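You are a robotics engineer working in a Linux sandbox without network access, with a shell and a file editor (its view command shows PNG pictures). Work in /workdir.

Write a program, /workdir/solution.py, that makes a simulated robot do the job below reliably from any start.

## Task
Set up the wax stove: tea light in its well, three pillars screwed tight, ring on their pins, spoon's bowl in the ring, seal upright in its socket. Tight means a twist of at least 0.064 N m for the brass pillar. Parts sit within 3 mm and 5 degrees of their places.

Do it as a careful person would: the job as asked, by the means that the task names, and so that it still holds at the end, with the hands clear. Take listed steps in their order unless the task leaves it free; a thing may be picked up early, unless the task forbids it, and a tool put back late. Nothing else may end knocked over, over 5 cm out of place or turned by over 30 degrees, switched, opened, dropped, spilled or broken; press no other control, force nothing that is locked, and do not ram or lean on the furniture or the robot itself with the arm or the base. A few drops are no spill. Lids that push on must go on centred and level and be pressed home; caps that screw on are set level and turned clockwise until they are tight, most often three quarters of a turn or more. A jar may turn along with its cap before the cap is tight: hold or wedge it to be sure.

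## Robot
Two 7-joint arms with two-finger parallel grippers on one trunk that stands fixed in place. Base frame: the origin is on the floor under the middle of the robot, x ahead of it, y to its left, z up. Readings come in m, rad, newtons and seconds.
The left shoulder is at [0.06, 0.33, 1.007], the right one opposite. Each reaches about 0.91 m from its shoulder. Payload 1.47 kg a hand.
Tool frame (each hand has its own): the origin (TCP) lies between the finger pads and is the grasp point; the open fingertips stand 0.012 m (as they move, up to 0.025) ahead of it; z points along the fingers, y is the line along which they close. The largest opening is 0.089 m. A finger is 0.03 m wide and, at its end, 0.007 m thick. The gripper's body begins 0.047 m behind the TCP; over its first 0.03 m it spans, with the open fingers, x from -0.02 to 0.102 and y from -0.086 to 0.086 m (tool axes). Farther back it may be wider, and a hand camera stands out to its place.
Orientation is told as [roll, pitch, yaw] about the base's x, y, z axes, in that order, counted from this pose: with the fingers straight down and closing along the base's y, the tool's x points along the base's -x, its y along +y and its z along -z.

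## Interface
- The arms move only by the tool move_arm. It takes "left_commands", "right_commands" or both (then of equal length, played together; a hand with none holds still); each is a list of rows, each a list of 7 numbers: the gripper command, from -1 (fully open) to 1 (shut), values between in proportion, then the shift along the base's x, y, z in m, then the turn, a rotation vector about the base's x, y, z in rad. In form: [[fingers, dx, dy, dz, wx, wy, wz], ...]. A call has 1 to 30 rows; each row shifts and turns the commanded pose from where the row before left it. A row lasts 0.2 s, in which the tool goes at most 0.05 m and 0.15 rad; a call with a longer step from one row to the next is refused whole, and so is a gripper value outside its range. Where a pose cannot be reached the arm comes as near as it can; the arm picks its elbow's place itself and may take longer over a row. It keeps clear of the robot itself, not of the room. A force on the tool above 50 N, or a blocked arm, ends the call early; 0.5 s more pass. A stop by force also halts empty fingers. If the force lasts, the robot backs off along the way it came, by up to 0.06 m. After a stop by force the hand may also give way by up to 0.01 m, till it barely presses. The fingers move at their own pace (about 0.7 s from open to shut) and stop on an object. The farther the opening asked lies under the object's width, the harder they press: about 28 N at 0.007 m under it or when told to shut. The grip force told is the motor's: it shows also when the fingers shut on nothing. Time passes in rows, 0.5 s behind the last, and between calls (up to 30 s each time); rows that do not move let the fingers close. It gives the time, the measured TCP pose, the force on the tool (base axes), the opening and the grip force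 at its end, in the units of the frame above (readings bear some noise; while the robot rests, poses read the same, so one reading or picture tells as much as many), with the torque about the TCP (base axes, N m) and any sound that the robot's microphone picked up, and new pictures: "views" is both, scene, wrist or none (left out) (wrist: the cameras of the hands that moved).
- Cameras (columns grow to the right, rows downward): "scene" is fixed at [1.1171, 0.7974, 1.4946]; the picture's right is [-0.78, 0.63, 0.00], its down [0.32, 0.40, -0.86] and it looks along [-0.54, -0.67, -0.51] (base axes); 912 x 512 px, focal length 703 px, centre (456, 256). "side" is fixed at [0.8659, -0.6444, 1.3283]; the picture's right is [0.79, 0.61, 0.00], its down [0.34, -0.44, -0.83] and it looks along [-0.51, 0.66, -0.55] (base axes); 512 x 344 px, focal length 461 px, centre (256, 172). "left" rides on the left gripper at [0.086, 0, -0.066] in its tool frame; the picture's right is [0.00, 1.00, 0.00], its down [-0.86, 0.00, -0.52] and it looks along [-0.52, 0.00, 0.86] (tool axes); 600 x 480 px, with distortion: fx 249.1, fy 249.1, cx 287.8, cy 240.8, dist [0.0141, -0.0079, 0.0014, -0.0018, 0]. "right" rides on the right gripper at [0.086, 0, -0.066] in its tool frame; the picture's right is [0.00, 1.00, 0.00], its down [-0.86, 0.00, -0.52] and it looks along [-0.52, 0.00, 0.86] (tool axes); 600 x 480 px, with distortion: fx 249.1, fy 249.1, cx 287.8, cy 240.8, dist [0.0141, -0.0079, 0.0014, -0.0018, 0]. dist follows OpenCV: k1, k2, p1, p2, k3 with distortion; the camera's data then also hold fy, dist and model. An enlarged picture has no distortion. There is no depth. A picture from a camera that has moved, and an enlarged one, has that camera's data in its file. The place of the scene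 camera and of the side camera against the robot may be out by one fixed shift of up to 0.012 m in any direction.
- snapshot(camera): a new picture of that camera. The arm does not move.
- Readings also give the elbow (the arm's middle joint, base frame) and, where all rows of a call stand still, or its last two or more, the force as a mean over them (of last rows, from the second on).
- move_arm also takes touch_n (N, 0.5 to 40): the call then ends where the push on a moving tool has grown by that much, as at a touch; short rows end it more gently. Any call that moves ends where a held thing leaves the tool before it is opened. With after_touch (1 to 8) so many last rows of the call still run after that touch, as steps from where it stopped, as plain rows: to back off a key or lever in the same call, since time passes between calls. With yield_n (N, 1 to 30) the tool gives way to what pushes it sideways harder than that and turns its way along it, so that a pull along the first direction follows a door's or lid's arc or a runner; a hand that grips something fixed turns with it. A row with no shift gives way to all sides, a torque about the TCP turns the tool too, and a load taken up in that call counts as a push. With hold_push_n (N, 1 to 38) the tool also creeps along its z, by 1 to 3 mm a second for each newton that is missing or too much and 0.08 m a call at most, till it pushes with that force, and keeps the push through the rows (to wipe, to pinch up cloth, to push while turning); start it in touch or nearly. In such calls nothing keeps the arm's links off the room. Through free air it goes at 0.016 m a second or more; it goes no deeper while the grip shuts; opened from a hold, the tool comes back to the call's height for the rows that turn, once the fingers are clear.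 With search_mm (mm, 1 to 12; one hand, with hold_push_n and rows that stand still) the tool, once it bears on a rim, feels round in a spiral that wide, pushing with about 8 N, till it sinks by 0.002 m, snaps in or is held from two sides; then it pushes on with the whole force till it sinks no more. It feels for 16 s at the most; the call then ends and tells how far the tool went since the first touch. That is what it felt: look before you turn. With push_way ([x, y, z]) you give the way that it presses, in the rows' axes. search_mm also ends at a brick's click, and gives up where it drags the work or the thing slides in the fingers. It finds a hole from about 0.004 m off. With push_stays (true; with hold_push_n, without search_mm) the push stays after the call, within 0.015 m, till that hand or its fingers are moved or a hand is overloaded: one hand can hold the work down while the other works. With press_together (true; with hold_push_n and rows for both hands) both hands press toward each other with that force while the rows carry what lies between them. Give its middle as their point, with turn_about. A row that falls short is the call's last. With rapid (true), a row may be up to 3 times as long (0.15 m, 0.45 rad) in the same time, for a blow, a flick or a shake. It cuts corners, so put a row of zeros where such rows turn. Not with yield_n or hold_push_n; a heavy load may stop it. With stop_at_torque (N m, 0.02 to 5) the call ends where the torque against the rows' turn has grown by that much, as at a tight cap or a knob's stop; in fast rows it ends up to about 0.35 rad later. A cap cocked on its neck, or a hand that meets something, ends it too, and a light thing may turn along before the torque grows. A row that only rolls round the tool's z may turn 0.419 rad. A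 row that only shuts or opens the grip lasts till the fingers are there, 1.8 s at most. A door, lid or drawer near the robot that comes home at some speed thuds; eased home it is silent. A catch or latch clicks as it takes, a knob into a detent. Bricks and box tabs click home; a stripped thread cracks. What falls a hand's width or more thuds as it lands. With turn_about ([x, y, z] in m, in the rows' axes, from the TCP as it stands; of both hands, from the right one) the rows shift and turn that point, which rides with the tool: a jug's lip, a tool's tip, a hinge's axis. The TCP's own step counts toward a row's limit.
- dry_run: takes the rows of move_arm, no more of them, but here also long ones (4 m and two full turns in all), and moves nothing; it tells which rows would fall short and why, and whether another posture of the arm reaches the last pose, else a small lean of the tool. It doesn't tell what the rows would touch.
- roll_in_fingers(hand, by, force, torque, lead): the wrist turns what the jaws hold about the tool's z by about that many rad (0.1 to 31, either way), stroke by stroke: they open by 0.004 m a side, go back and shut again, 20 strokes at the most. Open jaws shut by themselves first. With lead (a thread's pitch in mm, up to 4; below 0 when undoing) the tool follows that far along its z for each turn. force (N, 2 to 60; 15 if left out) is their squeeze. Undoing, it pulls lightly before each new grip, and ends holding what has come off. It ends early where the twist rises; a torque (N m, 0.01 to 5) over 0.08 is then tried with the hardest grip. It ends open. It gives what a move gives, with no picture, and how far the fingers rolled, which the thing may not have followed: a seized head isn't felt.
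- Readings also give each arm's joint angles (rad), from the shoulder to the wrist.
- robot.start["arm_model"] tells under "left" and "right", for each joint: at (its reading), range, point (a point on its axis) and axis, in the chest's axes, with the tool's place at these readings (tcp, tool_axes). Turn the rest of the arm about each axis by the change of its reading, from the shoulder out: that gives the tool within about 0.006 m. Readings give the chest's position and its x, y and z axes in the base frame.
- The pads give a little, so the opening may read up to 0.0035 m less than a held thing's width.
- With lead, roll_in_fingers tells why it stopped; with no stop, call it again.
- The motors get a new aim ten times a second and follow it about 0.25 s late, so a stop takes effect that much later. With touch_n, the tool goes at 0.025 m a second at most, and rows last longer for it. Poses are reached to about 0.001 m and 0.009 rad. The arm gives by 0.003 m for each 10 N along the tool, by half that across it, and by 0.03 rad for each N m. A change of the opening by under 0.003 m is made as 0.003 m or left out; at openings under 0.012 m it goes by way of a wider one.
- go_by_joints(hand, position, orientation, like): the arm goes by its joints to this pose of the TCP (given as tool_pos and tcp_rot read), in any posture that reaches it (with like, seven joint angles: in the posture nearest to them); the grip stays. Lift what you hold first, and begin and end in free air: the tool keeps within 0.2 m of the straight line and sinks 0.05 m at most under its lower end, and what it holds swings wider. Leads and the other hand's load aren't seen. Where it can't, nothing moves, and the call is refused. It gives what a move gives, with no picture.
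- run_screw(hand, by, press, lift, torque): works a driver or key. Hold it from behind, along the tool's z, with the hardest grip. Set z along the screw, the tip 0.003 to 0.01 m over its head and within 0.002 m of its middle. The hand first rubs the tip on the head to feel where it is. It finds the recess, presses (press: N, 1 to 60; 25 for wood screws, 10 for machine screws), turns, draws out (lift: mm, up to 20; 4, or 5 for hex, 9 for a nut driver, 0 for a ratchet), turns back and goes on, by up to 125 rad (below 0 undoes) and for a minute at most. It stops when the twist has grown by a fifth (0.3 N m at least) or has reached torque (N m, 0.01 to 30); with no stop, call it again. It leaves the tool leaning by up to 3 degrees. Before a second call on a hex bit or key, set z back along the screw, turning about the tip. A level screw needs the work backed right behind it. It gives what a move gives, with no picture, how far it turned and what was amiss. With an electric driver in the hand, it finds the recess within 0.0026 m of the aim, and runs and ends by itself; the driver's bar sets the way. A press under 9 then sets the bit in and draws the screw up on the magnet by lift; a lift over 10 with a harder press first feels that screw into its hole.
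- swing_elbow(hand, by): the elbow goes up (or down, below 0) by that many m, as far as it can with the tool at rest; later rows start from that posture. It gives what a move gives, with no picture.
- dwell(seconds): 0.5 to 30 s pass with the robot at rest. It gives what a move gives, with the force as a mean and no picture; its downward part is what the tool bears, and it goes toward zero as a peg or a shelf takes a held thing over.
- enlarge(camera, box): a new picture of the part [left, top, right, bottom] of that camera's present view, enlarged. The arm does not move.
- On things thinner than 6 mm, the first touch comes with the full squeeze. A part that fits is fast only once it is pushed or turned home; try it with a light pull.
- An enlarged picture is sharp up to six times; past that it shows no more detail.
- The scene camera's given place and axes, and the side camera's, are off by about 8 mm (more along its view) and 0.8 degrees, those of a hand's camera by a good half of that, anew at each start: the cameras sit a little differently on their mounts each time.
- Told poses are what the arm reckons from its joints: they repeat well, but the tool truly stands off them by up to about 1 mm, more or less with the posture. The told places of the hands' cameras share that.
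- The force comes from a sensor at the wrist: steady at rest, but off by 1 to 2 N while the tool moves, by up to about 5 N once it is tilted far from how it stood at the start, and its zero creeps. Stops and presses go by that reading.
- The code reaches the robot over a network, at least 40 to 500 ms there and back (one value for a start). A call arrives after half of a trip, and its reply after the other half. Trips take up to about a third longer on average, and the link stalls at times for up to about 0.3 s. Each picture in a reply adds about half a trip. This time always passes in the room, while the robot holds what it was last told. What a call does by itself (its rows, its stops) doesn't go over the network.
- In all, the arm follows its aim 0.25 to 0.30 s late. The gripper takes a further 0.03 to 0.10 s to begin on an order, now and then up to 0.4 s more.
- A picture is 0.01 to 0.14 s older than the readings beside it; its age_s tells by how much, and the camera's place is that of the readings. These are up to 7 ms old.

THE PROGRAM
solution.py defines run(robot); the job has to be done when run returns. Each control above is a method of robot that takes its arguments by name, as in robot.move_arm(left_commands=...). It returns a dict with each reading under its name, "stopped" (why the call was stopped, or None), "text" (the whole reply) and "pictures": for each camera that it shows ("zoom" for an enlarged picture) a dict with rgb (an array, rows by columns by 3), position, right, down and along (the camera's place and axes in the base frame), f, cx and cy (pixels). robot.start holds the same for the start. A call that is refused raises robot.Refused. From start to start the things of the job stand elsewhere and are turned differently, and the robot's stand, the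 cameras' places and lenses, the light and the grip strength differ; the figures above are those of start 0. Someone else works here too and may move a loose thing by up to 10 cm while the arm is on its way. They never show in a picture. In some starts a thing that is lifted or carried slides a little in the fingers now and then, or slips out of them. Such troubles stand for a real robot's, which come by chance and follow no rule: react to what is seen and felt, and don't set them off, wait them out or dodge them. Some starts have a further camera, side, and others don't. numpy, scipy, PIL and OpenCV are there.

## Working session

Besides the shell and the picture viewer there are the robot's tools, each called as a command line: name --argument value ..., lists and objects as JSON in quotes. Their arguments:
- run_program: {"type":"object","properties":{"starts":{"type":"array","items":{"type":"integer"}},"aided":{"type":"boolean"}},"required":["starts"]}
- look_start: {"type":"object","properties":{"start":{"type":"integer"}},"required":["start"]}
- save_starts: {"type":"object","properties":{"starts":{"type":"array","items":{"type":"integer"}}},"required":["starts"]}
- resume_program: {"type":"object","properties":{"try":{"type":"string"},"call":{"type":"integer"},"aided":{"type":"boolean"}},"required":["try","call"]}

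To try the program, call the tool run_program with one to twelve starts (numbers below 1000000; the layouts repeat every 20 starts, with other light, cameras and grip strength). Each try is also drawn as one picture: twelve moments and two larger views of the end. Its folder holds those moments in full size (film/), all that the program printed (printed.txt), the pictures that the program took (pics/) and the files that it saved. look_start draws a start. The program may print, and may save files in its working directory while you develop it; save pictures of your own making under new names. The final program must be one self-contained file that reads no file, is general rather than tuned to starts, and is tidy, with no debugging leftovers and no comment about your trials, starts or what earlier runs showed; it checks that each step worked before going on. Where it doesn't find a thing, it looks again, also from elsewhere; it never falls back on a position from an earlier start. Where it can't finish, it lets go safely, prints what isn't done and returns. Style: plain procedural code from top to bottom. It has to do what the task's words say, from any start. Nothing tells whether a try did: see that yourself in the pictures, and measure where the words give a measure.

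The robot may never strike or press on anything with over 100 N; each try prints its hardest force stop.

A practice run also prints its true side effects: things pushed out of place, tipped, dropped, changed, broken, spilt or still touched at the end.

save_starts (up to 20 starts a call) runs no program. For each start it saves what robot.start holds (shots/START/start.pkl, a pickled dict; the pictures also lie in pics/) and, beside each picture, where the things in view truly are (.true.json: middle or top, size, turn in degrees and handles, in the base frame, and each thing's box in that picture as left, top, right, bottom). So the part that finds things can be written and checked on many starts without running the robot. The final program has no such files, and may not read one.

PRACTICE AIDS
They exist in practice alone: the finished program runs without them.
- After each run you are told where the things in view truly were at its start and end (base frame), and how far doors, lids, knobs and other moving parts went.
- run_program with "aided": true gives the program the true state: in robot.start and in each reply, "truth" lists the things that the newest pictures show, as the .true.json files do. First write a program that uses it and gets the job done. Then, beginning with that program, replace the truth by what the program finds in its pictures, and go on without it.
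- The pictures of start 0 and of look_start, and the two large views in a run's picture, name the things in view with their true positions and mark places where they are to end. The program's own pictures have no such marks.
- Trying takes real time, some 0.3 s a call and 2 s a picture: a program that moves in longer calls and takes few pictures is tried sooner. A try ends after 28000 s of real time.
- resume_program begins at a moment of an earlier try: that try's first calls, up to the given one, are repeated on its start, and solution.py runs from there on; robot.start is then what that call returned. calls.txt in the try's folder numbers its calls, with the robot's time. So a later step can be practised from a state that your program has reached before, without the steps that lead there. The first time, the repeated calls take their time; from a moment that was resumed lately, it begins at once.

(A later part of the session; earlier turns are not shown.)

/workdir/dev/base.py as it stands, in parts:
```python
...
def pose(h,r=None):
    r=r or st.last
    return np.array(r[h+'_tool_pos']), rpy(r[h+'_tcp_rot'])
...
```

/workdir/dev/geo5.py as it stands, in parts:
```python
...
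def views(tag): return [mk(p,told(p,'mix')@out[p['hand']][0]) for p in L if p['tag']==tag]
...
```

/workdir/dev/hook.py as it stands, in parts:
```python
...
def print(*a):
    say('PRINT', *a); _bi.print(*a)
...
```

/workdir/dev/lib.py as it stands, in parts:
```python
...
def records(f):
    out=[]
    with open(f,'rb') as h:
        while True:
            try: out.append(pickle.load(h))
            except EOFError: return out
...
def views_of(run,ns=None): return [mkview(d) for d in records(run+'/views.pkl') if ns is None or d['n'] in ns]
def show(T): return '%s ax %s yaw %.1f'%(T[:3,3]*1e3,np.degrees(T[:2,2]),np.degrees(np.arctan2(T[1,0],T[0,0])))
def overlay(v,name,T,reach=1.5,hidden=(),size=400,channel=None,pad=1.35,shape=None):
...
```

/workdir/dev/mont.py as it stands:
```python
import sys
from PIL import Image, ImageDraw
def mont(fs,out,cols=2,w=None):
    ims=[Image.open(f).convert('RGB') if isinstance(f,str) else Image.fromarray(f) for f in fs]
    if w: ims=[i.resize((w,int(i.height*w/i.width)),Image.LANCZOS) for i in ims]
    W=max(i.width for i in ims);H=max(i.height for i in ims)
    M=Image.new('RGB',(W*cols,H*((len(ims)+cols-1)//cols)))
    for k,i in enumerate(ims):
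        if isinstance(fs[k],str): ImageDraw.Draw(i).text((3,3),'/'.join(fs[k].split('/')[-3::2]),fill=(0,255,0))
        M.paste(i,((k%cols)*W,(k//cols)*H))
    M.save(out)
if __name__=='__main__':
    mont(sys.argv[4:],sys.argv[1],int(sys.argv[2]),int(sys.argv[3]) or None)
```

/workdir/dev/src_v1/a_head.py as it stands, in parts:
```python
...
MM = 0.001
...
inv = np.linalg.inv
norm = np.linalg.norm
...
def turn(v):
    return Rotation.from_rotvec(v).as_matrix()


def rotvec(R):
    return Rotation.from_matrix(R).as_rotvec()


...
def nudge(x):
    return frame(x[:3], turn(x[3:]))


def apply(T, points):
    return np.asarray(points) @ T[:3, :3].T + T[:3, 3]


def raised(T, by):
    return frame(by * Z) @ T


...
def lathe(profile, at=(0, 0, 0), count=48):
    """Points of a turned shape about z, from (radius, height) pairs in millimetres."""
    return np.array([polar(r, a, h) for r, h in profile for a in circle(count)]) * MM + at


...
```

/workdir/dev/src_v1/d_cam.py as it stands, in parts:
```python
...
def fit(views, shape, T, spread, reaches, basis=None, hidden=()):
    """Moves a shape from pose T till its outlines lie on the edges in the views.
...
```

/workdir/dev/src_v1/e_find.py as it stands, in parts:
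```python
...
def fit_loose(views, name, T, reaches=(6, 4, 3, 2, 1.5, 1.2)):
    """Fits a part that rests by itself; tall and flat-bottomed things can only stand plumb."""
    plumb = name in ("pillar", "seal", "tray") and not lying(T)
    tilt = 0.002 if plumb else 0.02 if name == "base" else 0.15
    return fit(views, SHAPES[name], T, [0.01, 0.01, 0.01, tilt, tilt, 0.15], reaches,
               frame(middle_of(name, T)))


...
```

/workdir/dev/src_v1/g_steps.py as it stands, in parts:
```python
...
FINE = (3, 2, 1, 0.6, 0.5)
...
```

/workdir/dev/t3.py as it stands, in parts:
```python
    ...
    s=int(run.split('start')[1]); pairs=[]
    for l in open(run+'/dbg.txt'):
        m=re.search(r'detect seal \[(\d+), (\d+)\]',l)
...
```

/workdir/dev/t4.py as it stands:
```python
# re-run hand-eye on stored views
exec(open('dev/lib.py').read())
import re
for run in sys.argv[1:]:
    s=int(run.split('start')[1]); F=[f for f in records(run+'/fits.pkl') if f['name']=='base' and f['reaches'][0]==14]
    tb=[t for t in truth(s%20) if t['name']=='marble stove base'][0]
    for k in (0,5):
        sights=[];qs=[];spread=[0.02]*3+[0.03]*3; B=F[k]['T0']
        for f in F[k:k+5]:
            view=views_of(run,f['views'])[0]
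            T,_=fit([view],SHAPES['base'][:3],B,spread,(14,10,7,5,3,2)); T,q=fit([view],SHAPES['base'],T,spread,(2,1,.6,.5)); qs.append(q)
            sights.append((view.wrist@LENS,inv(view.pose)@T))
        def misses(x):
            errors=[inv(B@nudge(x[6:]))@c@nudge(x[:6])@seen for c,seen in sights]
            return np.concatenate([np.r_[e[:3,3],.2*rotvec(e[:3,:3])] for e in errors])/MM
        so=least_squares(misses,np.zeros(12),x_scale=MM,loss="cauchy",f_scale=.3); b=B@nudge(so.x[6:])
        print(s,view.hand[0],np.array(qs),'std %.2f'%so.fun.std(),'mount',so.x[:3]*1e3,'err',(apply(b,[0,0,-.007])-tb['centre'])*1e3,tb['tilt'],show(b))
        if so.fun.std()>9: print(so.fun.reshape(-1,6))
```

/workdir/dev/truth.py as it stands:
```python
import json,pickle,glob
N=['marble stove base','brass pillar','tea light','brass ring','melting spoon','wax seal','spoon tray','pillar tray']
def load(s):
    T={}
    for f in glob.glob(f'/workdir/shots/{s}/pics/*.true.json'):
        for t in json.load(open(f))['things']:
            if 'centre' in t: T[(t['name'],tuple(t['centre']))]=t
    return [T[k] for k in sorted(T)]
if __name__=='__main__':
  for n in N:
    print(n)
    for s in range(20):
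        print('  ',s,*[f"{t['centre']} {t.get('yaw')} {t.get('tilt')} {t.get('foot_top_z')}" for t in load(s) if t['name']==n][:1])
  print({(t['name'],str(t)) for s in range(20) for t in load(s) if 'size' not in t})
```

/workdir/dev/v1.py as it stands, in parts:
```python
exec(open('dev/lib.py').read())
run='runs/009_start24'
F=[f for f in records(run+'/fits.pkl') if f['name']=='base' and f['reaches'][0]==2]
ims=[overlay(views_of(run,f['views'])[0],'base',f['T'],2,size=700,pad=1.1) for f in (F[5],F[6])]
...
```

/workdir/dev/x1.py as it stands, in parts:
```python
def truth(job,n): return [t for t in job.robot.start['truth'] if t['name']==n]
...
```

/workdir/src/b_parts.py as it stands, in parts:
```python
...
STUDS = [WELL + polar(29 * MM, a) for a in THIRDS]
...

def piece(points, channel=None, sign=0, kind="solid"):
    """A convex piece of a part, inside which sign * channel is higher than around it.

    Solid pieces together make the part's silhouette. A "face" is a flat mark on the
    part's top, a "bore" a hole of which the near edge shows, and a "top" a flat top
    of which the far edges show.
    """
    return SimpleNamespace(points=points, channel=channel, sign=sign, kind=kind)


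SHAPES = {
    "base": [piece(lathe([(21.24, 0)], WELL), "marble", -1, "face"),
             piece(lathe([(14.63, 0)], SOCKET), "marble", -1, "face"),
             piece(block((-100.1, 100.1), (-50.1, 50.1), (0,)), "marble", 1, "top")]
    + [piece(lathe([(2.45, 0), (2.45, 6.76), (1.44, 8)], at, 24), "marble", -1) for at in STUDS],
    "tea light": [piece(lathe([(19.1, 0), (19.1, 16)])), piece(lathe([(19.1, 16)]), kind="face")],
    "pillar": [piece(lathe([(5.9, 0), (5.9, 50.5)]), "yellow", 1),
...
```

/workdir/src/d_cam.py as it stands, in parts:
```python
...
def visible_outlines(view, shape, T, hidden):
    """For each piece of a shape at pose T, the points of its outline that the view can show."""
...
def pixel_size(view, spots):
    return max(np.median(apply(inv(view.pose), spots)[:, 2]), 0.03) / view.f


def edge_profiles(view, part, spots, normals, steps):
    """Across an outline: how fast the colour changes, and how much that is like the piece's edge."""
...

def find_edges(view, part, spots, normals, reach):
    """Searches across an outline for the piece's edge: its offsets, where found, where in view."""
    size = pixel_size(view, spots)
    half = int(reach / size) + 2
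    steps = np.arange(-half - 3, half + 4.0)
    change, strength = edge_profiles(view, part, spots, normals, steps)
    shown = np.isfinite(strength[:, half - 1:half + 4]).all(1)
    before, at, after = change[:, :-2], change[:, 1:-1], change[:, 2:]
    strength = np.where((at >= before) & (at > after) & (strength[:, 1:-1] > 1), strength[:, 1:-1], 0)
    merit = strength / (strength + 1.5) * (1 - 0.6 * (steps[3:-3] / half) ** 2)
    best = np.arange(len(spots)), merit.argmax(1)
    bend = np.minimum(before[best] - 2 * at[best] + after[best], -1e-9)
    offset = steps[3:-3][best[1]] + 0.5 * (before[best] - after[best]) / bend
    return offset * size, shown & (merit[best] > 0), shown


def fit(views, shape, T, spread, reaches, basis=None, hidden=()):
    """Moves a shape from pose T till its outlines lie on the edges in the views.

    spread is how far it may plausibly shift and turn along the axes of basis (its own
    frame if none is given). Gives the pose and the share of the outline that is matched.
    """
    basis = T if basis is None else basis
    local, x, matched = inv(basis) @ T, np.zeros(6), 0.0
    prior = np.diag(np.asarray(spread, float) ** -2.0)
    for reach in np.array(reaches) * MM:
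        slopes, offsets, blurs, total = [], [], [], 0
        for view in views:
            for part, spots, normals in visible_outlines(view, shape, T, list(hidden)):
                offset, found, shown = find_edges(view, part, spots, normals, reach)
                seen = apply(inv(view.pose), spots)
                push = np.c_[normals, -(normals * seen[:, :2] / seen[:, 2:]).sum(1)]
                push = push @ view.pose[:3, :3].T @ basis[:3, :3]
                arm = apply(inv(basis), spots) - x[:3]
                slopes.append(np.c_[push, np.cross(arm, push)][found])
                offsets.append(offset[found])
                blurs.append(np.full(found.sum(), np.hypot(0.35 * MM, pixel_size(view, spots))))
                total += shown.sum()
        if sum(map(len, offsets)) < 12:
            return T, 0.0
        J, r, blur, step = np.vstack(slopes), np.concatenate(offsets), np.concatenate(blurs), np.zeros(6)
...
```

View /workdir/dev/m.png

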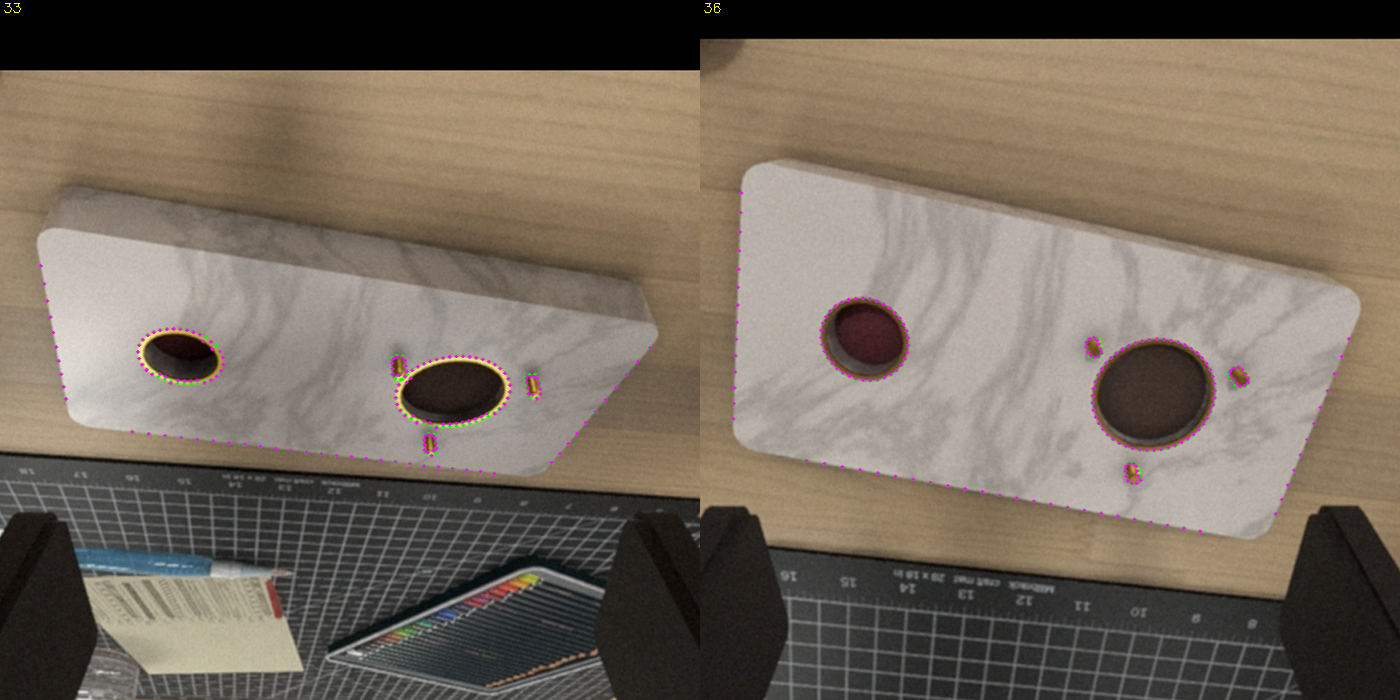

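```bash
cd /workdir; python3 - <<'EOF'
p='src/b_parts.py'; s=open(p).read()
s=s.replace('WELL), "marble", -1, "face")','WELL), "yellow", 1, "face")').replace('SOCKET), "marble", -1, "face")','SOCKET), "yellow", 1, "face")').replace('at, 24), "marble", -1) for at in STUDS]','at, 24), "yellow", 1) for at in STUDS]')
open(p,'w').write(s)
EOF
python3 dev/t4.py runs/009_*
```

```text
20 r [0.85 0.99 0.98 0.94 0.93] std 0.26 mount [-3.74  2.92  2.42] err [ 0.25 -1.49 -0.79] 1 [606.15 -43.46 782.21] ax [-0.85  0.29] yaw 142.1
20 l [0.79 1.   0.93 0.99 0.99] std 0.08 mount [ 1.35 -1.93 14.71] err [-0.35  0.12  0.14] 1 [605.55 -41.86 783.14] ax [-0.85  0.23] yaw 142.5
23 r [0.8  0.92 0.97 0.98 0.99] std 0.07 mount [ 5.15 -1.63 -1.53] err [0.47 0.22 0.53] 0 [536.47 130.21 781.53] ax [ 0.02 -0.05] yaw -160.8
23 l [0.9  0.93 0.98 0.94 0.9 ] std 0.17 mount [ 0.35  0.74 -1.21] err [-0.17  0.71  0.3 ] 0 [535.84 130.71 781.3 ] ax [0.07 0.05] yaw -160.6
24 r [0.98 0.98 1.   1.   0.99] std 0.12 mount [-0.87 -1.31  0.16] err [-0.15  0.31  0.42] 0 [608.84  52.32 781.42] ax [-0.09  0.06] yaw -94.5
24 l [0.89 0.98 0.98 0.99 0.83] std 0.19 mount [ 0.31  0.79 -1.67] err [ 0.04  0.07 -0.19] 0 [609.03  52.09 780.81] ax [-0.08  0.14] yaw -94.3
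39 r [0.81 0.88 0.95 0.99 0.91] std 0.14 mount [-1.88  2.27  2.87] err [-0.26 -0.87  0.15] 1 [679.61  42.13 783.15] ax [-1.09  0.04] yaw -7.1
39 l [0.86 0.95 0.95 0.99 0.95] std 0.13 mount [-1.49  0.92  0.24] err [-0.25  0.19 -0.25] 1 [679.63  43.17 782.75] ax [-1.03 -0.1 ] yaw -7.5
```

```bash
cd /workdir; cat > dev/t5.py <<'EOF'
exec(open('dev/lib.py').read())
import re,time
ims=[]
for run in sys.argv[1:]:
    F=records(run+'/fits.pkl'); L=[int(m[1]) for l in open(run+'/dbg.txt') if (m:=re.search(r'load \[(\d+)\]',l))]
    held=None;last=None
    for n in L:
        f=[f for f in F if f['views']==[n] and f['name']!='base'][0]; v=views_of(run,[n])[0]; name=f['name']; basis=f['basis']
        prevfit=[g for g in F[:[id(g) for g in F].index(id(f))] if len(g['views'])>=3][-1]
        if id(prevfit)!=last: held=inv(v.wrist)@f['T0']; last=id(prevfit); print(run,name,'grasp',show(held))
        before=v.wrist@held; spread=[0.001,0.0005,0.004,.005,0.2,0.01]; res=[];t=time.time()
        for angle,shift in product((0,-.15,.15,-.3,.3),(0,3,6,9,12,15)):
            guess=raised(basis@nudge(np.r_[0,0,0,angle*Y])@inv(basis)@before,-shift*MM)
            T,q=fit([v],SHAPES[name],guess,spread,(3,2,1,.6,.5),basis); res.append((q,T))
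        q0,T0=res[0]; res.sort(key=lambda r:-r[0]); q,T=res[0]
        other=max([r[0] for r in res if norm(r[1][:3,3]-T[:3,3])>2.5*MM],default=0)
        print('  ',n,'first %.2f'%q0,show(inv(v.wrist)@T0),'| best %.2f'%q,show(inv(v.wrist)@T),'2nd %.2f %.1fs'%(other,time.time()-t))
        if name=='tea light': ims.append(overlay(v,name,T,.6,size=360))
mont(ims[:20],'dev/m.png',5,360)
EOF
python3 dev/t5.py runs/009_start20 runs/009_start23 runs/009_start39 runs/009_start24 | cut -c1-200 | head -50
```

```text
runs/009_start20 tea light grasp [ 8.07 -0.25 30.46] ax [-1.76  2.06] yaw -88.5
   70 first 0.45 [ 7.18 -0.53 32.71] ax [7.08 2.02] yaw -88.2 | best 0.92 [ 7.69 -0.42 37.55] ax [-0.97  1.94] yaw -88.5 2nd 0.76 0.5s
   74 first 0.69 [ 9.71 -0.45 32.59] ax [2.26 1.96] yaw -88.4 | best 0.94 [ 7.76 -0.35 37.49] ax [-1.13  1.96] yaw -88.5 2nd 0.81 0.5s
   77 first 0.87 [ 8.62 -0.26 36.53] ax [-2.37  1.87] yaw -88.5 | best 0.92 [ 8.01 -0.29 37.87] ax [-2.96  1.87] yaw -88.5 2nd 0.75 0.5s
runs/009_start23 tea light grasp [ 7.55  0.25 30.93] ax [-2.28 -0.55] yaw -3.1
   70 first 1.00 [ 6.3  -0.03 31.75] ax [-1.56 -0.56] yaw -3.1 | best 1.00 [ 6.3  -0.03 31.75] ax [-1.56 -0.56] yaw -3.1 2nd 0.97 0.5s
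   73 first 0.97 [ 6.12 -0.07 32.74] ax [-2.61 -0.56] yaw -3.1 | best 0.97 [ 6.12 -0.07 32.74] ax [-2.61 -0.56] yaw -3.1 2nd 0.66 0.5s
runs/009_start39 tea light grasp [ 7.34  0.53 30.45] ax [-1.25 -0.92] yaw -1.1
   70 first 0.78 [ 5.94  0.38 33.47] ax [-2.95 -0.93] yaw -1.1 | best 0.95 [ 4.97  0.44 34.19] ax [-3.88 -0.92] yaw -1.1 2nd 0.71 0.5s
   73 first 0.99 [ 5.09  0.45 34.11] ax [-3.8  -0.91] yaw -1.1 | best 1.00 [ 4.92  0.44 34.27] ax [-3.7  -0.92] yaw -1.1 2nd 0.90 0.5s
runs/009_start39 pillar grasp [-0.37  0.63 44.86] ax [ 0.13 -0.25] yaw -11.2
   118 first 0.95 [-0.36  0.3  44.85] ax [ 0.04 -0.19] yaw -11.2 | best 0.95 [-0.36  0.3  44.85] ax [ 0.04 -0.19] yaw -11.2 2nd 0.64 0.3s
   121 first 0.92 [-0.32  0.31 44.88] ax [ 0.03 -0.16] yaw -11.2 | best 0.92 [-0.32  0.31 44.88] ax [ 0.03 -0.16] yaw -11.2 2nd 0.64 0.3s
runs/009_start39 pillar grasp [ 0.38  0.42 45.37] ax [-0.08  0.03] yaw 9.3
   196 first 0.91 [ 0.31  0.24 45.41] ax [-0.07  0.04] yaw 9.3 | best 0.96 [ 0.21  0.26 45.56] ax [-0.1   0.07] yaw 9.3 2nd 0.80 0.3s
   199 first 0.80 [ 0.41  0.2  45.42] ax [-0.17  0.05] yaw 9.3 | best 0.80 [ 0.41  0.2  45.42] ax [-0.17  0.05] yaw 9.3 2nd 0.63 0.3s
runs/009_start24 tea light grasp [ 6.61 -0.08 30.56] ax [-2.63 -0.45] yaw -0.3
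   103 first 0.98 [ 5.41  0.1  31.34] ax [-2.64 -0.51] yaw -0.3 | best 0.98 [ 5.41  0.1  31.34] ax [-2.64 -0.51] yaw -0.3 2nd 0.91 0.4s
   106 first 0.99 [ 5.5   0.08 32.07] ax [-4.87 -0.41] yaw -0.3 | best 0.99 [ 5.44  0.08 32.13] ax [-4.83 -0.42] yaw -0.3 2nd 0.70 0.4s
   117 first 0.99 [ 5.08  0.08 32.67] ax [-2.99 -0.45] yaw -0.3 | best 0.99 [ 4.78  0.07 32.94] ax [-2.78 -0.45] yaw -0.3 2nd 0.94 0.4s
   134 first 0.86 [ 2.48  0.15 33.34] ax [10.4  -0.42] yaw -0.3 | best 0.89 [ 3.49  0.27 31.25] ax [11.35 -0.42] yaw -0.3 2nd 0.84 0.4s
   152 first 0.98 [ 2.94  0.11 32.19] ax [11.23 -0.48] yaw -0.3 | best 0.99 [ 2.77  0.12 32.35] ax [11.39 -0.48] yaw -0.3 2nd 0.88 0.5s
   155 first 0.98 [ 2.91  0.09 32.22] ax [11.22 -0.48] yaw -0.3 | best 0.99 [ 2.33  0.06 32.73] ax [11.66 -0.48] yaw -0.3 2nd 0.89 0.5s
   158 first 0.94 [ 3.36  0.2  31.6 ] ax [11.06 -0.46] yaw -0.3 | best 0.94 [ 3.36  0.2  31.6 ] ax [11.06 -0.46] yaw -0.3 2nd 0.81 0.5s
   161 first 0.88 [ 2.56  0.09 33.38] ax [10.13 -0.45] yaw -0.3 | best 0.98 [ 3.37  0.2  31.35] ax [13.39 -0.5 ] yaw -0.4 2nd 0.95 0.5s
   176 first 0.98 [ 3.18  0.1  32.07] ax [10.95 -0.46] yaw -0.3 | best 0.99 [ 3.01  0.1  32.23] ax [11.09 -0.46] yaw -0.3 2nd 0.90 0.5s
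   194 first 0.97 [ 3.13  0.1  32.16] ax [11.05 -0.44] yaw -0.3 | best 0.97 [ 2.92  0.1  32.35] ax [11.21 -0.44] yaw -0.3 2nd 0.91 0.5s
runs/009_start24 tea light grasp [ 7.77 -0.78 31.4 ] ax [-1.56 -0.09] yaw -0.7
   242 first 0.87 [ 5.86 -0.02 32.87] ax [-0.53 -0.2 ] yaw -0.7 | best 0.92 [ 5.48  0.07 34.19] ax [-1.72 -0.24] yaw -0.7 2nd 0.85 0.5s
   245 first 0.89 [ 6.4  -0.13 33.19] ax [-2.34 -0.2 ] yaw -0.7 | best 0.92 [ 6.44 -0.   33.1 ] ax [-3.42 -0.12] yaw -0.7 2nd 0.69 0.6s
   263 first 0.87 [ 7.48 -0.54 31.85] ax [-2.85 -0.14] yaw -0.7 | best 1.00 [ 5.51  0.01 33.95] ax [-0.23 -0.24] yaw -0.7 2nd 0.90 0.5s
runs/009_start24 pillar grasp [-2.02  0.07 47.11] ax [0.03 0.23] yaw 59.5
   318 first 0.95 [-2.06  0.   46.67] ax [0.   0.26] yaw 59.5 | best 0.95 [-2.04 -0.01 46.59] ax [0.41 0.25] yaw 59.6 2nd 0.75 0.3s
   321 first 0.79 [-1.95 -0.03 46.75] ax [-0.13  0.22] yaw 59.6 | best 0.79 [-1.95 -0.03 46.75] ax [-0.13  0.22] yaw 59.6 2nd 0.64 0.2s
runs/009_start24 pillar grasp [-0.26 -0.12 45.2 ] ax [ 0.12 -0.21] yaw -21.3
   499 first 0.00 [-0.26 -0.12 45.2 ] ax [ 0.12 -0.21] yaw -21.3 | best 0.58 [-8.52 -0.15 45.13] ax [10.63 -0.23] yaw -21.6 2nd 0.00 0.1s
   503 first 0.00 [-0.26 -0.12 45.2 ] ax [ 0.12 -0.21] yaw -21.3 | best 0.59 [-6.16 -0.07 42.34] ax [ 7.52 -0.22] yaw -21.5 2nd 0.55 0.2s
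   506 first 0.00 [-0.26 -0.12 45.2 ] ax [ 0.12 -0.21] yaw -21.3 | best 0.58 [-6.22 -0.07 42.6 ] ax [ 7.58 -0.22] yaw -21.5 2nd 0.56 0.2s
```

View /workdir/dev/m.png

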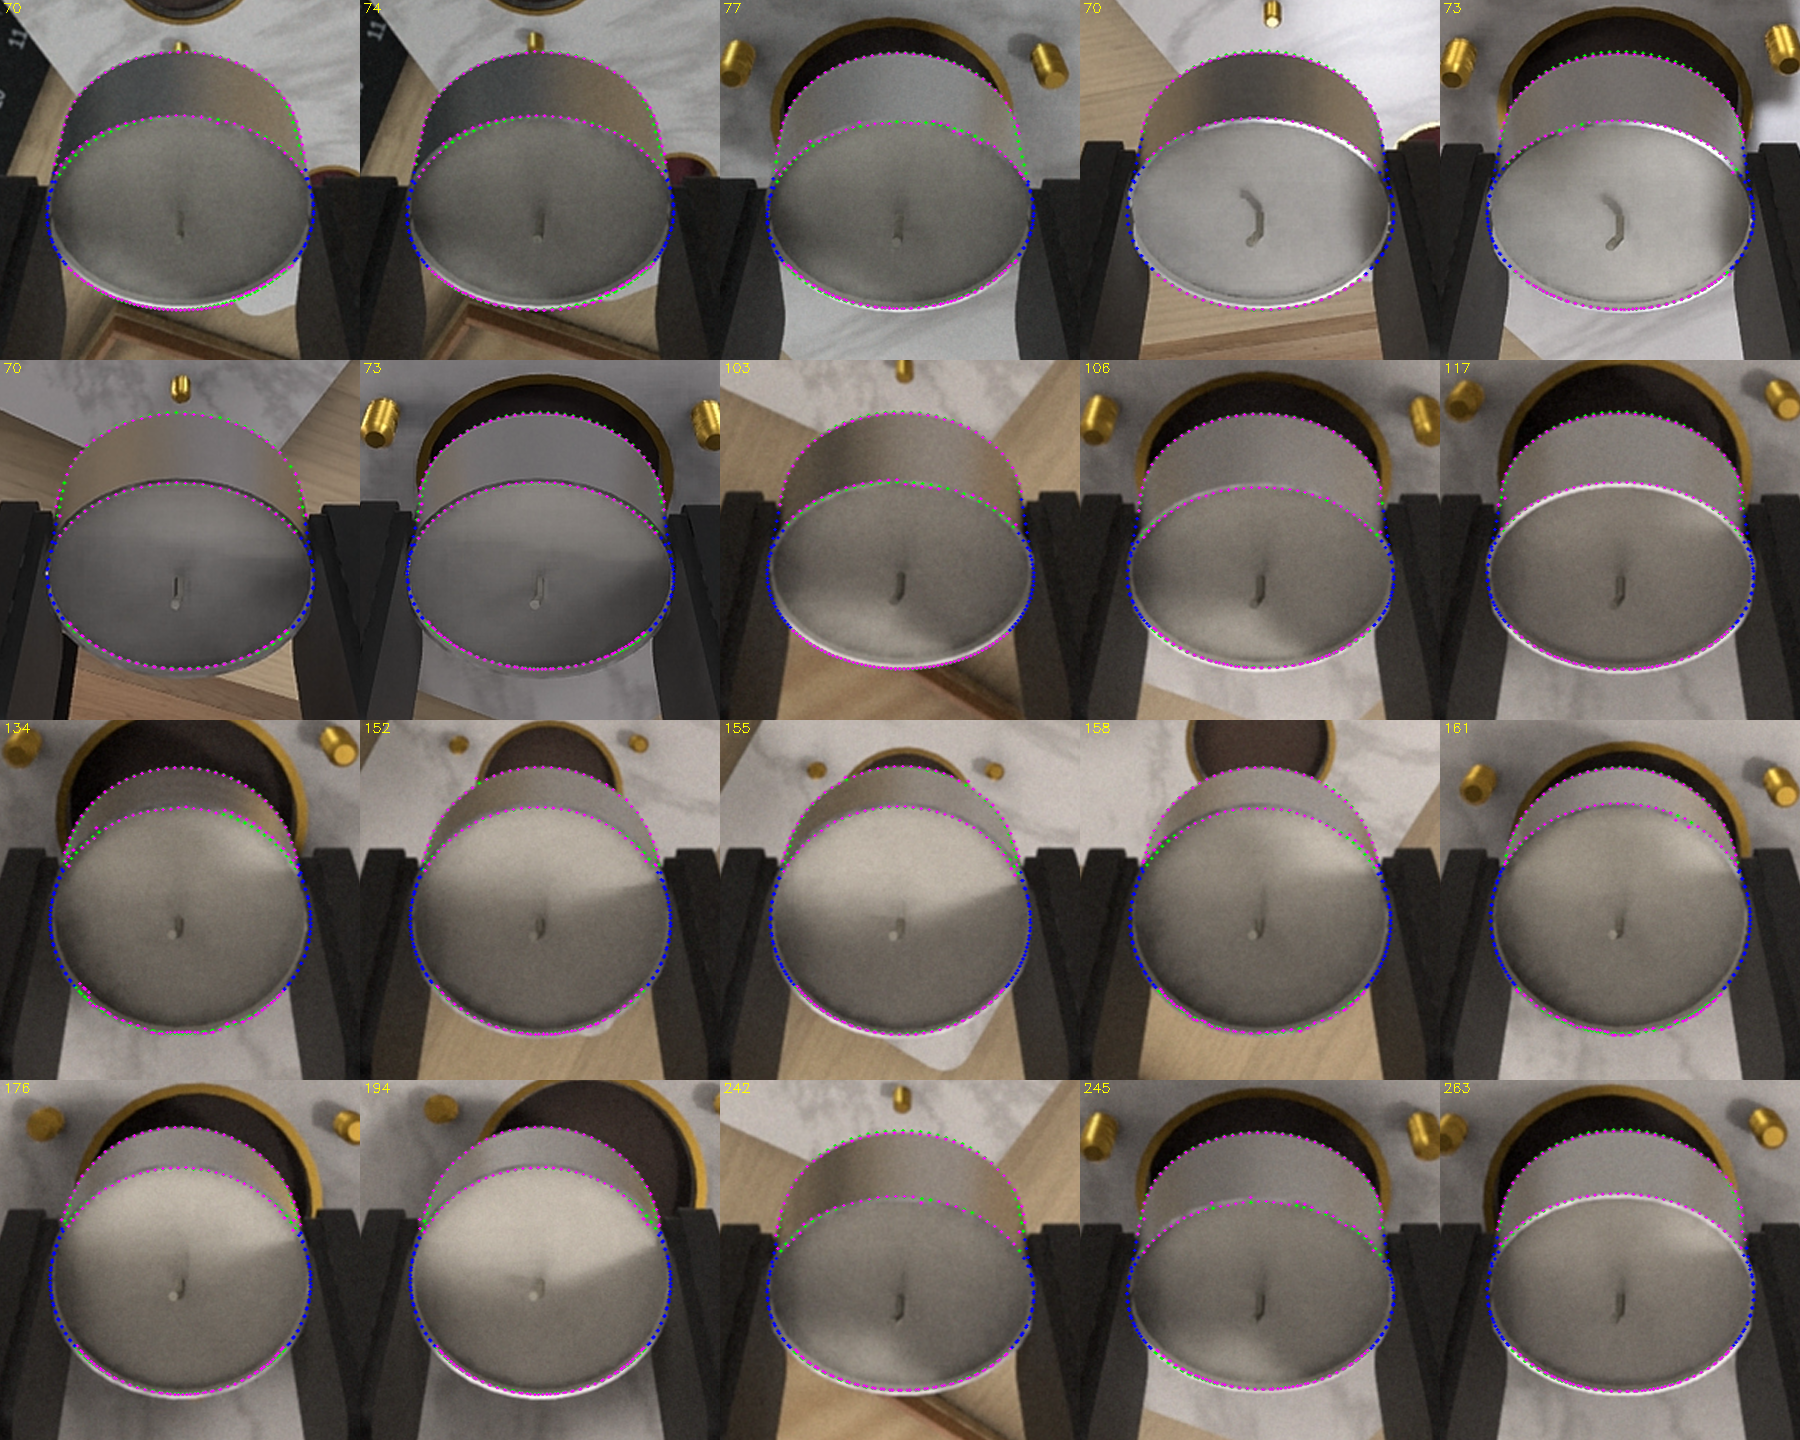

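```bash
cd /workdir; python3 - <<'EOF'
p='src/d_cam.py'; s=open(p).read()
i=s.index('def find_edges')
s=s[:i]+'''def find_edges(view, part, spots, normals, reach):
    """Searches across an outline for the piece's edge: its offsets, where found, where in view."""
    size = pixel_size(view, spots)
    half = int((reach + part.lip) / size) + 2
    steps = np.arange(-half - 3, half + 4.0)
    change, strength = edge_profiles(view, part, spots, normals, steps)
    shown = np.isfinite(strength[:, half - 1:half + 4]).all(1)
    before, at, after = change[:, :-2], change[:, 1:-1], change[:, 2:]
    peaks = (at >= before) & (at > after) & (strength[:, 1:-1] > 1)
    strength = np.where(peaks, strength[:, 1:-1], 0)
    for step in range(2, int(part.lip / size) + 1):
        strength[:, :-step] *= ~peaks[:, step:]
    merit = strength / (strength + 1.5) * (1 - 0.6 * (steps[3:-3] / half) ** 2)
    best = np.arange(len(spots)), merit.argmax(1)
    bend = np.minimum(before[best] - 2 * at[best] + after[best], -1e-9)
    offset = steps[3:-3][best[1]] + 0.5 * (before[best] - after[best]) / bend
    return offset * size, shown & (merit[best] > 0), shown


def fit(views, shape, T, spread, reaches, basis=None, hidden=()):
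    """Moves a shape from pose T till its outlines lie on the edges in the views.

    spread is how far it may plausibly shift and turn along the axes of basis (its own
    frame if none is given); each outline may also seem a little too wide or too narrow.
    Gives the pose and the share of the outlines that is matched.
    """
    basis = T if basis is None else basis
    local, x, matched = inv(basis) @ T, np.zeros(6), 0.0
    for reach in np.array(reaches) * MM:
        slopes, offsets, blurs, total = [], [], [], 0
        for view in views:
            for part, spots, normals in visible_outlines(view, shape, T, list(hidden)):
                offset, found, shown = find_edges(view, part, spots, normals, reach)
                seen = apply(inv(view.pose), spots)
                push = np.c_[normals, -(normals * seen[:, :2] / seen[:, 2:]).sum(1)]
                push = push @ view.pose[:3, :3].T @ basis[:3, :3]
                arm = apply(inv(basis), spots) - x[:3]
                slopes.append(np.c_[push, np.cross(arm, push)][found])
                offsets.append(offset[found])
                blurs.append(np.hypot(0.35 * MM, pixel_size(view, spots)))
                total += shown.sum()
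        counts = list(map(len, offsets))
        if sum(counts) < 12:
            return T, 0.0
        J = np.c_[np.vstack(slopes), np.repeat(np.eye(len(counts)), counts, 0)]
        r, blur, step = np.concatenate(offsets), np.repeat(blurs, counts), np.zeros(J.shape[1])
        prior = np.r_[spread, 0.6 * np.array(blurs)] ** -2.0
        pull = prior * np.r_[x, np.zeros(len(counts))]
        for share in (1, 0.5, 0.3, 0.2, 0.2):
            softness = np.maximum(share * reach, 0.4 * blur)
            weight = 0.3 / (1 + ((r - J @ step) / softness) ** 2) / np.maximum(blur, 0.5 * reach) ** 2
            step = np.linalg.solve((J.T * weight) @ J + np.diag(prior), (J.T * weight) @ r - pull)
        x = np.r_[x[:3] + step[:3], rotvec(turn(step[3:6]) @ turn(x[3:]))]
        T = basis @ nudge(x) @ local
        matched = (abs(r - J[:, :6] @ step[:6]) < np.maximum(blur, 0.4 * reach)).sum() / total
    return T, matched


'''
open(p,'w').write(s)
p='src/b_parts.py'; s=open(p).read()
s=s.replace('def piece(points, channel=None, sign=0, kind="solid"):','def piece(points, channel=None, sign=0, kind="solid", lip=0):')
s=s.replace('''    of which the far edges show.
    """
    return SimpleNamespace(points=points, channel=channel, sign=sign, kind=kind)''','''    of which the far edges show. A lip, so many millimetres wide, shows a second edge.
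    """
    return SimpleNamespace(points=points, channel=channel, sign=sign, kind=kind, lip=lip * MM)''')
s=s.replace('''[piece(lathe([(19.1, 0), (19.1, 16)])), piece(lathe([(19.1, 16)]), kind="face")]''','''[piece(lathe([(19.1, 0), (19.1, 16)]), lip=1.2), piece(lathe([(19.1, 16)]), kind="face", lip=1.2)]''')
open(p,'w').write(s)
EOF
sed -i 's/spread=\[0.001,0.0005/spread=[0.0006,0.0005/' dev/t5.py
python3 dev/t5.py runs/009_start20 runs/009_start23 runs/009_start39 runs/009_start24 | cut -c1-200 | head -50
cat > dev/t6.py <<'EOF'
# pre-grasp multi-view fits against start truth
exec(open('dev/lib.py').read())
TN={'base':'marble stove base','tea light':'tea light','pillar':'brass pillar','ring':'brass ring','spoon':'melting spoon','seal':'wax seal'}
MID={'base':[0,0,-7],'tea light':[0,0,8],'pillar':[0,0,28.5],'ring':[0,0,3.5],'spoon':[42.5,0,-1.8],'seal':[0,0,42],'tray':[0,0,8]}
for run in sys.argv[1:]:
    s=int(run.split('start')[1])
    for f in records(run+'/fits.pkl'):
        if len(f['views'])>=3:
            V=views_of(run,f['views']); name=f['name']; tr=[t for t in truth(s%20) if t['name']==TN[name]]; out=[]
            for VV in (V,V[-1:]):
                T,q=fit_loose(VV,name,f['T0'],FINE); e=min((apply(T,np.array(MID[name])*MM)-t['centre'] for t in tr),key=norm)
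                out+=['%.2f'%q,np.round(e*1e3,1),np.round(np.degrees(T[:2,2]),1)]
            print(s,name,f['views'],*out)
EOF
python3 dev/t6.py runs/009_*
```

```text
runs/009_start20 tea light grasp [ 8.07 -0.25 30.46] ax [-1.76  2.06] yaw -88.5
   70 first 0.30 [ 7.18 -0.29 34.32] ax [4.54 2.01] yaw -88.3 | best 0.80 [ 7.86 -0.42 37.35] ax [-0.99  2.01] yaw -88.5 2nd 0.58 0.5s
   74 first 0.37 [ 7.79 -0.33 35.28] ax [2.1 2. ] yaw -88.4 | best 0.83 [ 8.04 -0.32 37.19] ax [-1.26  2.01] yaw -88.5 2nd 0.57 0.6s
   77 first 0.72 [ 8.4  -0.19 36.8 ] ax [-2.33  1.99] yaw -88.5 | best 0.73 [ 8.02 -0.29 37.21] ax [-1.82  1.97] yaw -88.5 2nd 0.49 0.6s
runs/009_start23 tea light grasp [ 7.55  0.25 30.93] ax [-2.28 -0.55] yaw -3.1
   70 first 0.83 [ 7.15 -0.02 30.91] ax [-1.88 -0.56] yaw -3.1 | best 0.96 [ 6.43 -0.   31.6 ] ax [-1.59 -0.55] yaw -3.1 2nd 0.51 0.5s
   73 first 0.80 [ 7.21 -0.01 30.93] ax [-2.05 -0.57] yaw -3.1 | best 0.86 [ 6.82 -0.01 31.31] ax [-1.87 -0.56] yaw -3.1 2nd 0.48 0.5s
runs/009_start39 tea light grasp [ 7.34  0.53 30.45] ax [-1.25 -0.92] yaw -1.1
   70 first 0.67 [ 6.9   0.32 30.75] ax [-0.84 -0.92] yaw -1.1 | best 0.72 [ 7.21  0.32 30.46] ax [-0.94 -0.91] yaw -1.1 2nd 0.71 0.5s
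   73 first 0.58 [ 7.59  0.26 31.82] ax [-3.75 -0.9 ] yaw -1.1 | best 0.68 [ 6.95  0.29 30.82] ax [-1.05 -0.91] yaw -1.1 2nd 0.64 0.6s
runs/009_start39 pillar grasp [-0.37  0.63 44.86] ax [ 0.13 -0.25] yaw -11.2
   118 first 0.91 [-0.29  0.38 44.82] ax [ 0.03 -0.22] yaw -11.2 | best 0.91 [-0.29  0.38 44.82] ax [ 0.03 -0.22] yaw -11.2 2nd 0.62 0.3s
   121 first 0.83 [-0.27  0.38 44.86] ax [-0.   -0.21] yaw -11.2 | best 0.88 [-0.33  0.38 44.94] ax [-0.04 -0.2 ] yaw -11.2 2nd 0.52 0.4s
runs/009_start39 pillar grasp [ 0.38  0.42 45.37] ax [-0.08  0.03] yaw 9.3
   196 first 0.91 [ 0.41  0.26 45.37] ax [-0.12  0.04] yaw 9.3 | best 0.96 [ 0.3   0.28 45.4 ] ax [0.04 0.05] yaw 9.3 2nd 0.70 0.4s
   199 first 0.76 [ 0.45  0.25 45.38] ax [-0.17  0.05] yaw 9.3 | best 0.76 [ 0.45  0.25 45.38] ax [-0.17  0.05] yaw 9.3 2nd 0.63 0.4s
runs/009_start24 tea light grasp [ 6.61 -0.08 30.56] ax [-2.63 -0.45] yaw -0.3
   103 first 0.81 [ 6.22  0.09 30.57] ax [-2.34 -0.47] yaw -0.3 | best 0.91 [ 5.88  0.1  30.9 ] ax [-2.24 -0.47] yaw -0.3 2nd 0.61 0.5s
   106 first 0.82 [ 6.29  0.05 30.53] ax [-2.52 -0.49] yaw -0.3 | best 0.82 [ 6.29  0.05 30.53] ax [-2.52 -0.49] yaw -0.3 2nd 0.50 0.6s
   117 first 0.92 [ 6.27  0.08 30.62] ax [-2.31 -0.45] yaw -0.3 | best 0.92 [ 6.27  0.08 30.62] ax [-2.31 -0.45] yaw -0.3 2nd 0.65 0.6s
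   134 first 0.75 [ 3.86  0.23 30.96] ax [11.02 -0.45] yaw -0.3 | best 0.78 [ 3.74  0.24 31.  ] ax [11.55 -0.45] yaw -0.3 2nd 0.51 0.6s
   152 first 0.55 [ 4.43  0.11 33.09] ax [ 7.07 -0.46] yaw -0.3 | best 0.83 [ 3.75  0.1  30.48] ax [12.05 -0.46] yaw -0.3 2nd 0.77 0.6s
   155 first 0.73 [ 3.76  0.11 30.47] ax [12.07 -0.44] yaw -0.3 | best 0.75 [ 3.72  0.11 30.48] ax [12.25 -0.44] yaw -0.3 2nd 0.71 0.6s
   158 first 0.92 [ 3.34  0.15 31.48] ax [13.31 -0.48] yaw -0.3 | best 0.93 [ 3.36  0.14 31.49] ax [13.17 -0.48] yaw -0.4 2nd 0.70 0.6s
   161 first 0.88 [ 3.55  0.17 31.27] ax [12.9  -0.48] yaw -0.3 | best 0.88 [ 3.55  0.17 31.27] ax [12.9  -0.48] yaw -0.3 2nd 0.63 0.7s
   176 first 0.78 [ 3.92  0.07 30.51] ax [11.63 -0.45] yaw -0.3 | best 0.78 [ 3.92  0.07 30.51] ax [11.63 -0.45] yaw -0.3 2nd 0.72 0.6s
   194 first 0.82 [ 3.57  0.06 30.77] ax [13.62 -0.47] yaw -0.3 | best 0.83 [ 3.53  0.07 30.79] ax [13.82 -0.46] yaw -0.3 2nd 0.66 0.6s
runs/009_start24 tea light grasp [ 7.77 -0.78 31.4 ] ax [-1.56 -0.09] yaw -0.7
   242 first 0.75 [ 7.3  -0.09 31.33] ax [-1.13 -0.17] yaw -0.7 | best 0.92 [ 6.87 -0.04 31.77] ax [-0.91 -0.18] yaw -0.7 2nd 0.57 0.6s
   245 first 0.70 [ 7.48 -0.26 31.31] ax [-1.51 -0.15] yaw -0.7 | best 0.80 [ 6.92 -0.15 31.87] ax [-1.1  -0.17] yaw -0.7 2nd 0.49 0.6s
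   263 first 0.82 [ 7.24 -0.09 31.38] ax [-0.04 -0.17] yaw -0.7 | best 0.91 [ 6.23 -0.06 32.37] ax [ 0.6  -0.19] yaw -0.7 2nd 0.64 0.6s
runs/009_start24 pillar grasp [-2.02  0.07 47.11] ax [0.03 0.23] yaw 59.5
   318 first 0.95 [-1.99  0.02 46.65] ax [-0.02  0.25] yaw 59.5 | best 0.95 [-2.01  0.   46.54] ax [0.48 0.24] yaw 59.6 2nd 0.74 0.4s
   321 first 0.84 [-1.93 -0.04 46.73] ax [-0.1   0.23] yaw 59.6 | best 0.84 [-1.93 -0.04 46.73] ax [-0.1   0.23] yaw 59.6 2nd 0.64 0.4s
runs/009_start24 pillar grasp [-0.26 -0.12 45.2 ] ax [ 0.12 -0.21] yaw -21.3
   499 first 0.00 [-0.26 -0.12 45.2 ] ax [ 0.12 -0.21] yaw -21.3 | best 0.58 [-8.5  -0.13 45.13] ax [10.58 -0.22] yaw -21.6 2nd 0.00 0.2s
   503 first 0.00 [-0.26 -0.12 45.2 ] ax [ 0.12 -0.21] yaw -21.3 | best 0.57 [-6.33 -0.07 42.49] ax [ 7.78 -0.21] yaw -21.5 2nd 0.52 0.2s
   506 first 0.00 [-0.26 -0.12 45.2 ] ax [ 0.12 -0.21] yaw -21.3 | best 0.58 [-6.24 -0.09 42.59] ax [ 7.66 -0.21] yaw -21.5 2nd 0.56 0.2s
20 tea light [53, 56, 61] 0.69 [-0.2 -0.1  0.7] [0.1 0.1] 0.87 [-0.2  0.4 -0.4] [ 0.1 -0.3]
20 tea light [53, 56, 61, 64] 0.71 [-0.1 -0.   0.6] [-0.1  0. ] 0.74 [-0.   0.3  0.3] [ 0.1 -0.1]
23 tea light [53, 56, 61] 0.76 [-1.2 -0.5 -1.2] [0.4 0.4] 0.96 [-0.7 -0.5 -0.2] [-0.   0.3]
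23 tea light [53, 56, 61, 64] 0.80 [-0.6 -0.4  0. ] [-0.  -0.2] 0.91 [-0.5 -0.2  0.2] [-0.1 -0.1]
24 tea light [54, 57, 62] 0.79 [ 0.4 -0.6 -1.1] [0.  0.5] 0.89 [ 0.5 -0.6 -1.2] [-0.1  0.2]
24 tea light [78, 81, 86] 0.76 [ 17.6 -53.3  -0.8] [0.5 0.2] 0.92 [ 17.6 -53.3  -0.8] [0.1 0.2]
24 tea light [78, 81, 86, 97] 0.80 [ 17.8 -53.3  -0.5] [0.2 0.3] 0.81 [ 17.7 -53.4  -0.6] [-0.  -0.1]
24 tea light [217, 220, 225] 0.76 [ 19.  -53.6  -1.3] [0.5 0.2] 0.90 [ 19.2 -53.6  -1. ] [0.2 0.2]
24 tea light [217, 220, 225, 236] 0.76 [ 19.6 -53.6  -0.2] [-0.  -0.3] 0.80 [ 19.1 -53.4  -0.6] [-0.  -0.1]
24 pillar [297, 300, 305] 0.97 [-0.1  0.3 -0.6] [0. 0.] 1.00 [-0.2  0.  -1.1] [0. 0.]
24 pillar [297, 300, 305, 312] 0.92 [-0.1  0.1 -0.9] [0. 0.] 0.90 [-0.3 -0.3 -1.3] [0. 0.]
24 pillar [378, 381, 386] 0.50 [ 308.4 -126.4  -27.1] [-50.4  27.2] 0.51 [ 308.4 -126.4  -27.8] [-50.3  27.3]
24 pillar [404, 407, 412] 0.46 [ 308.4 -126.3  -27.1] [-50.4  27.3] 0.53 [ 308.3 -126.3  -25.4] [-50.4  27.2]
24 pillar [476, 479, 484] 0.58 [-0.2  0.3 -9.9] [-0. -0.] 0.47 [ -4.7   1.9 -11.7] [-0. -0.]
24 pillar [476, 479, 484, 493] 0.62 [-0.5  0.3 -8.7] [-0. -0.] 0.62 [-0.  -0.  -8.7] [-0. -0.]
24 pillar [542, 545, 550] 0.87 [ 52.6 -58.2 -30.6] [-55.9  12.4] 1.00 [ 52.7 -58.2 -32.4] [-55.9  12.3]
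24 pillar [562, 565, 570] 0.88 [ 52.5 -57.9 -31.4] [-56.   12.3] 1.00 [ 52.6 -57.9 -32.3] [-55.9  12.4]
39 tea light [53, 56, 61] 0.76 [-0.5 -0.  -0.7] [-0.1  0.5] 0.93 [-0.3  0.  -0.4] [0.  0.1]
39 tea light [53, 56, 61, 64] 0.74 [ 0.1 -0.1  0.5] [-0.2  0.5] 0.90 [-0.3 -0.2  0.2] [-0.1 -0.2]
39 pillar [99, 102, 107] 0.99 [ 0.1  0.3 -0.7] [-0. -0.] 0.99 [ 0.2  0.3 -0.5] [ 0. -0.]
39 pillar [99, 102, 107, 112] 0.91 [ 0.1  0.  -0.6] [ 0. -0.] 0.93 [-0.1 -0.2 -0.7] [ 0. -0.]
39 pillar [177, 180, 185] 0.77 [-0.3  0.2  0.3] [0. 0.] 0.64 [-1.4 -0.1 -2.3] [0. 0.]
39 pillar [177, 180, 185, 190] 0.81 [-0.4 -0.  -0.3] [ 0. -0.] 0.93 [-0.8 -0.2 -0.8] [ 0. -0.]
```

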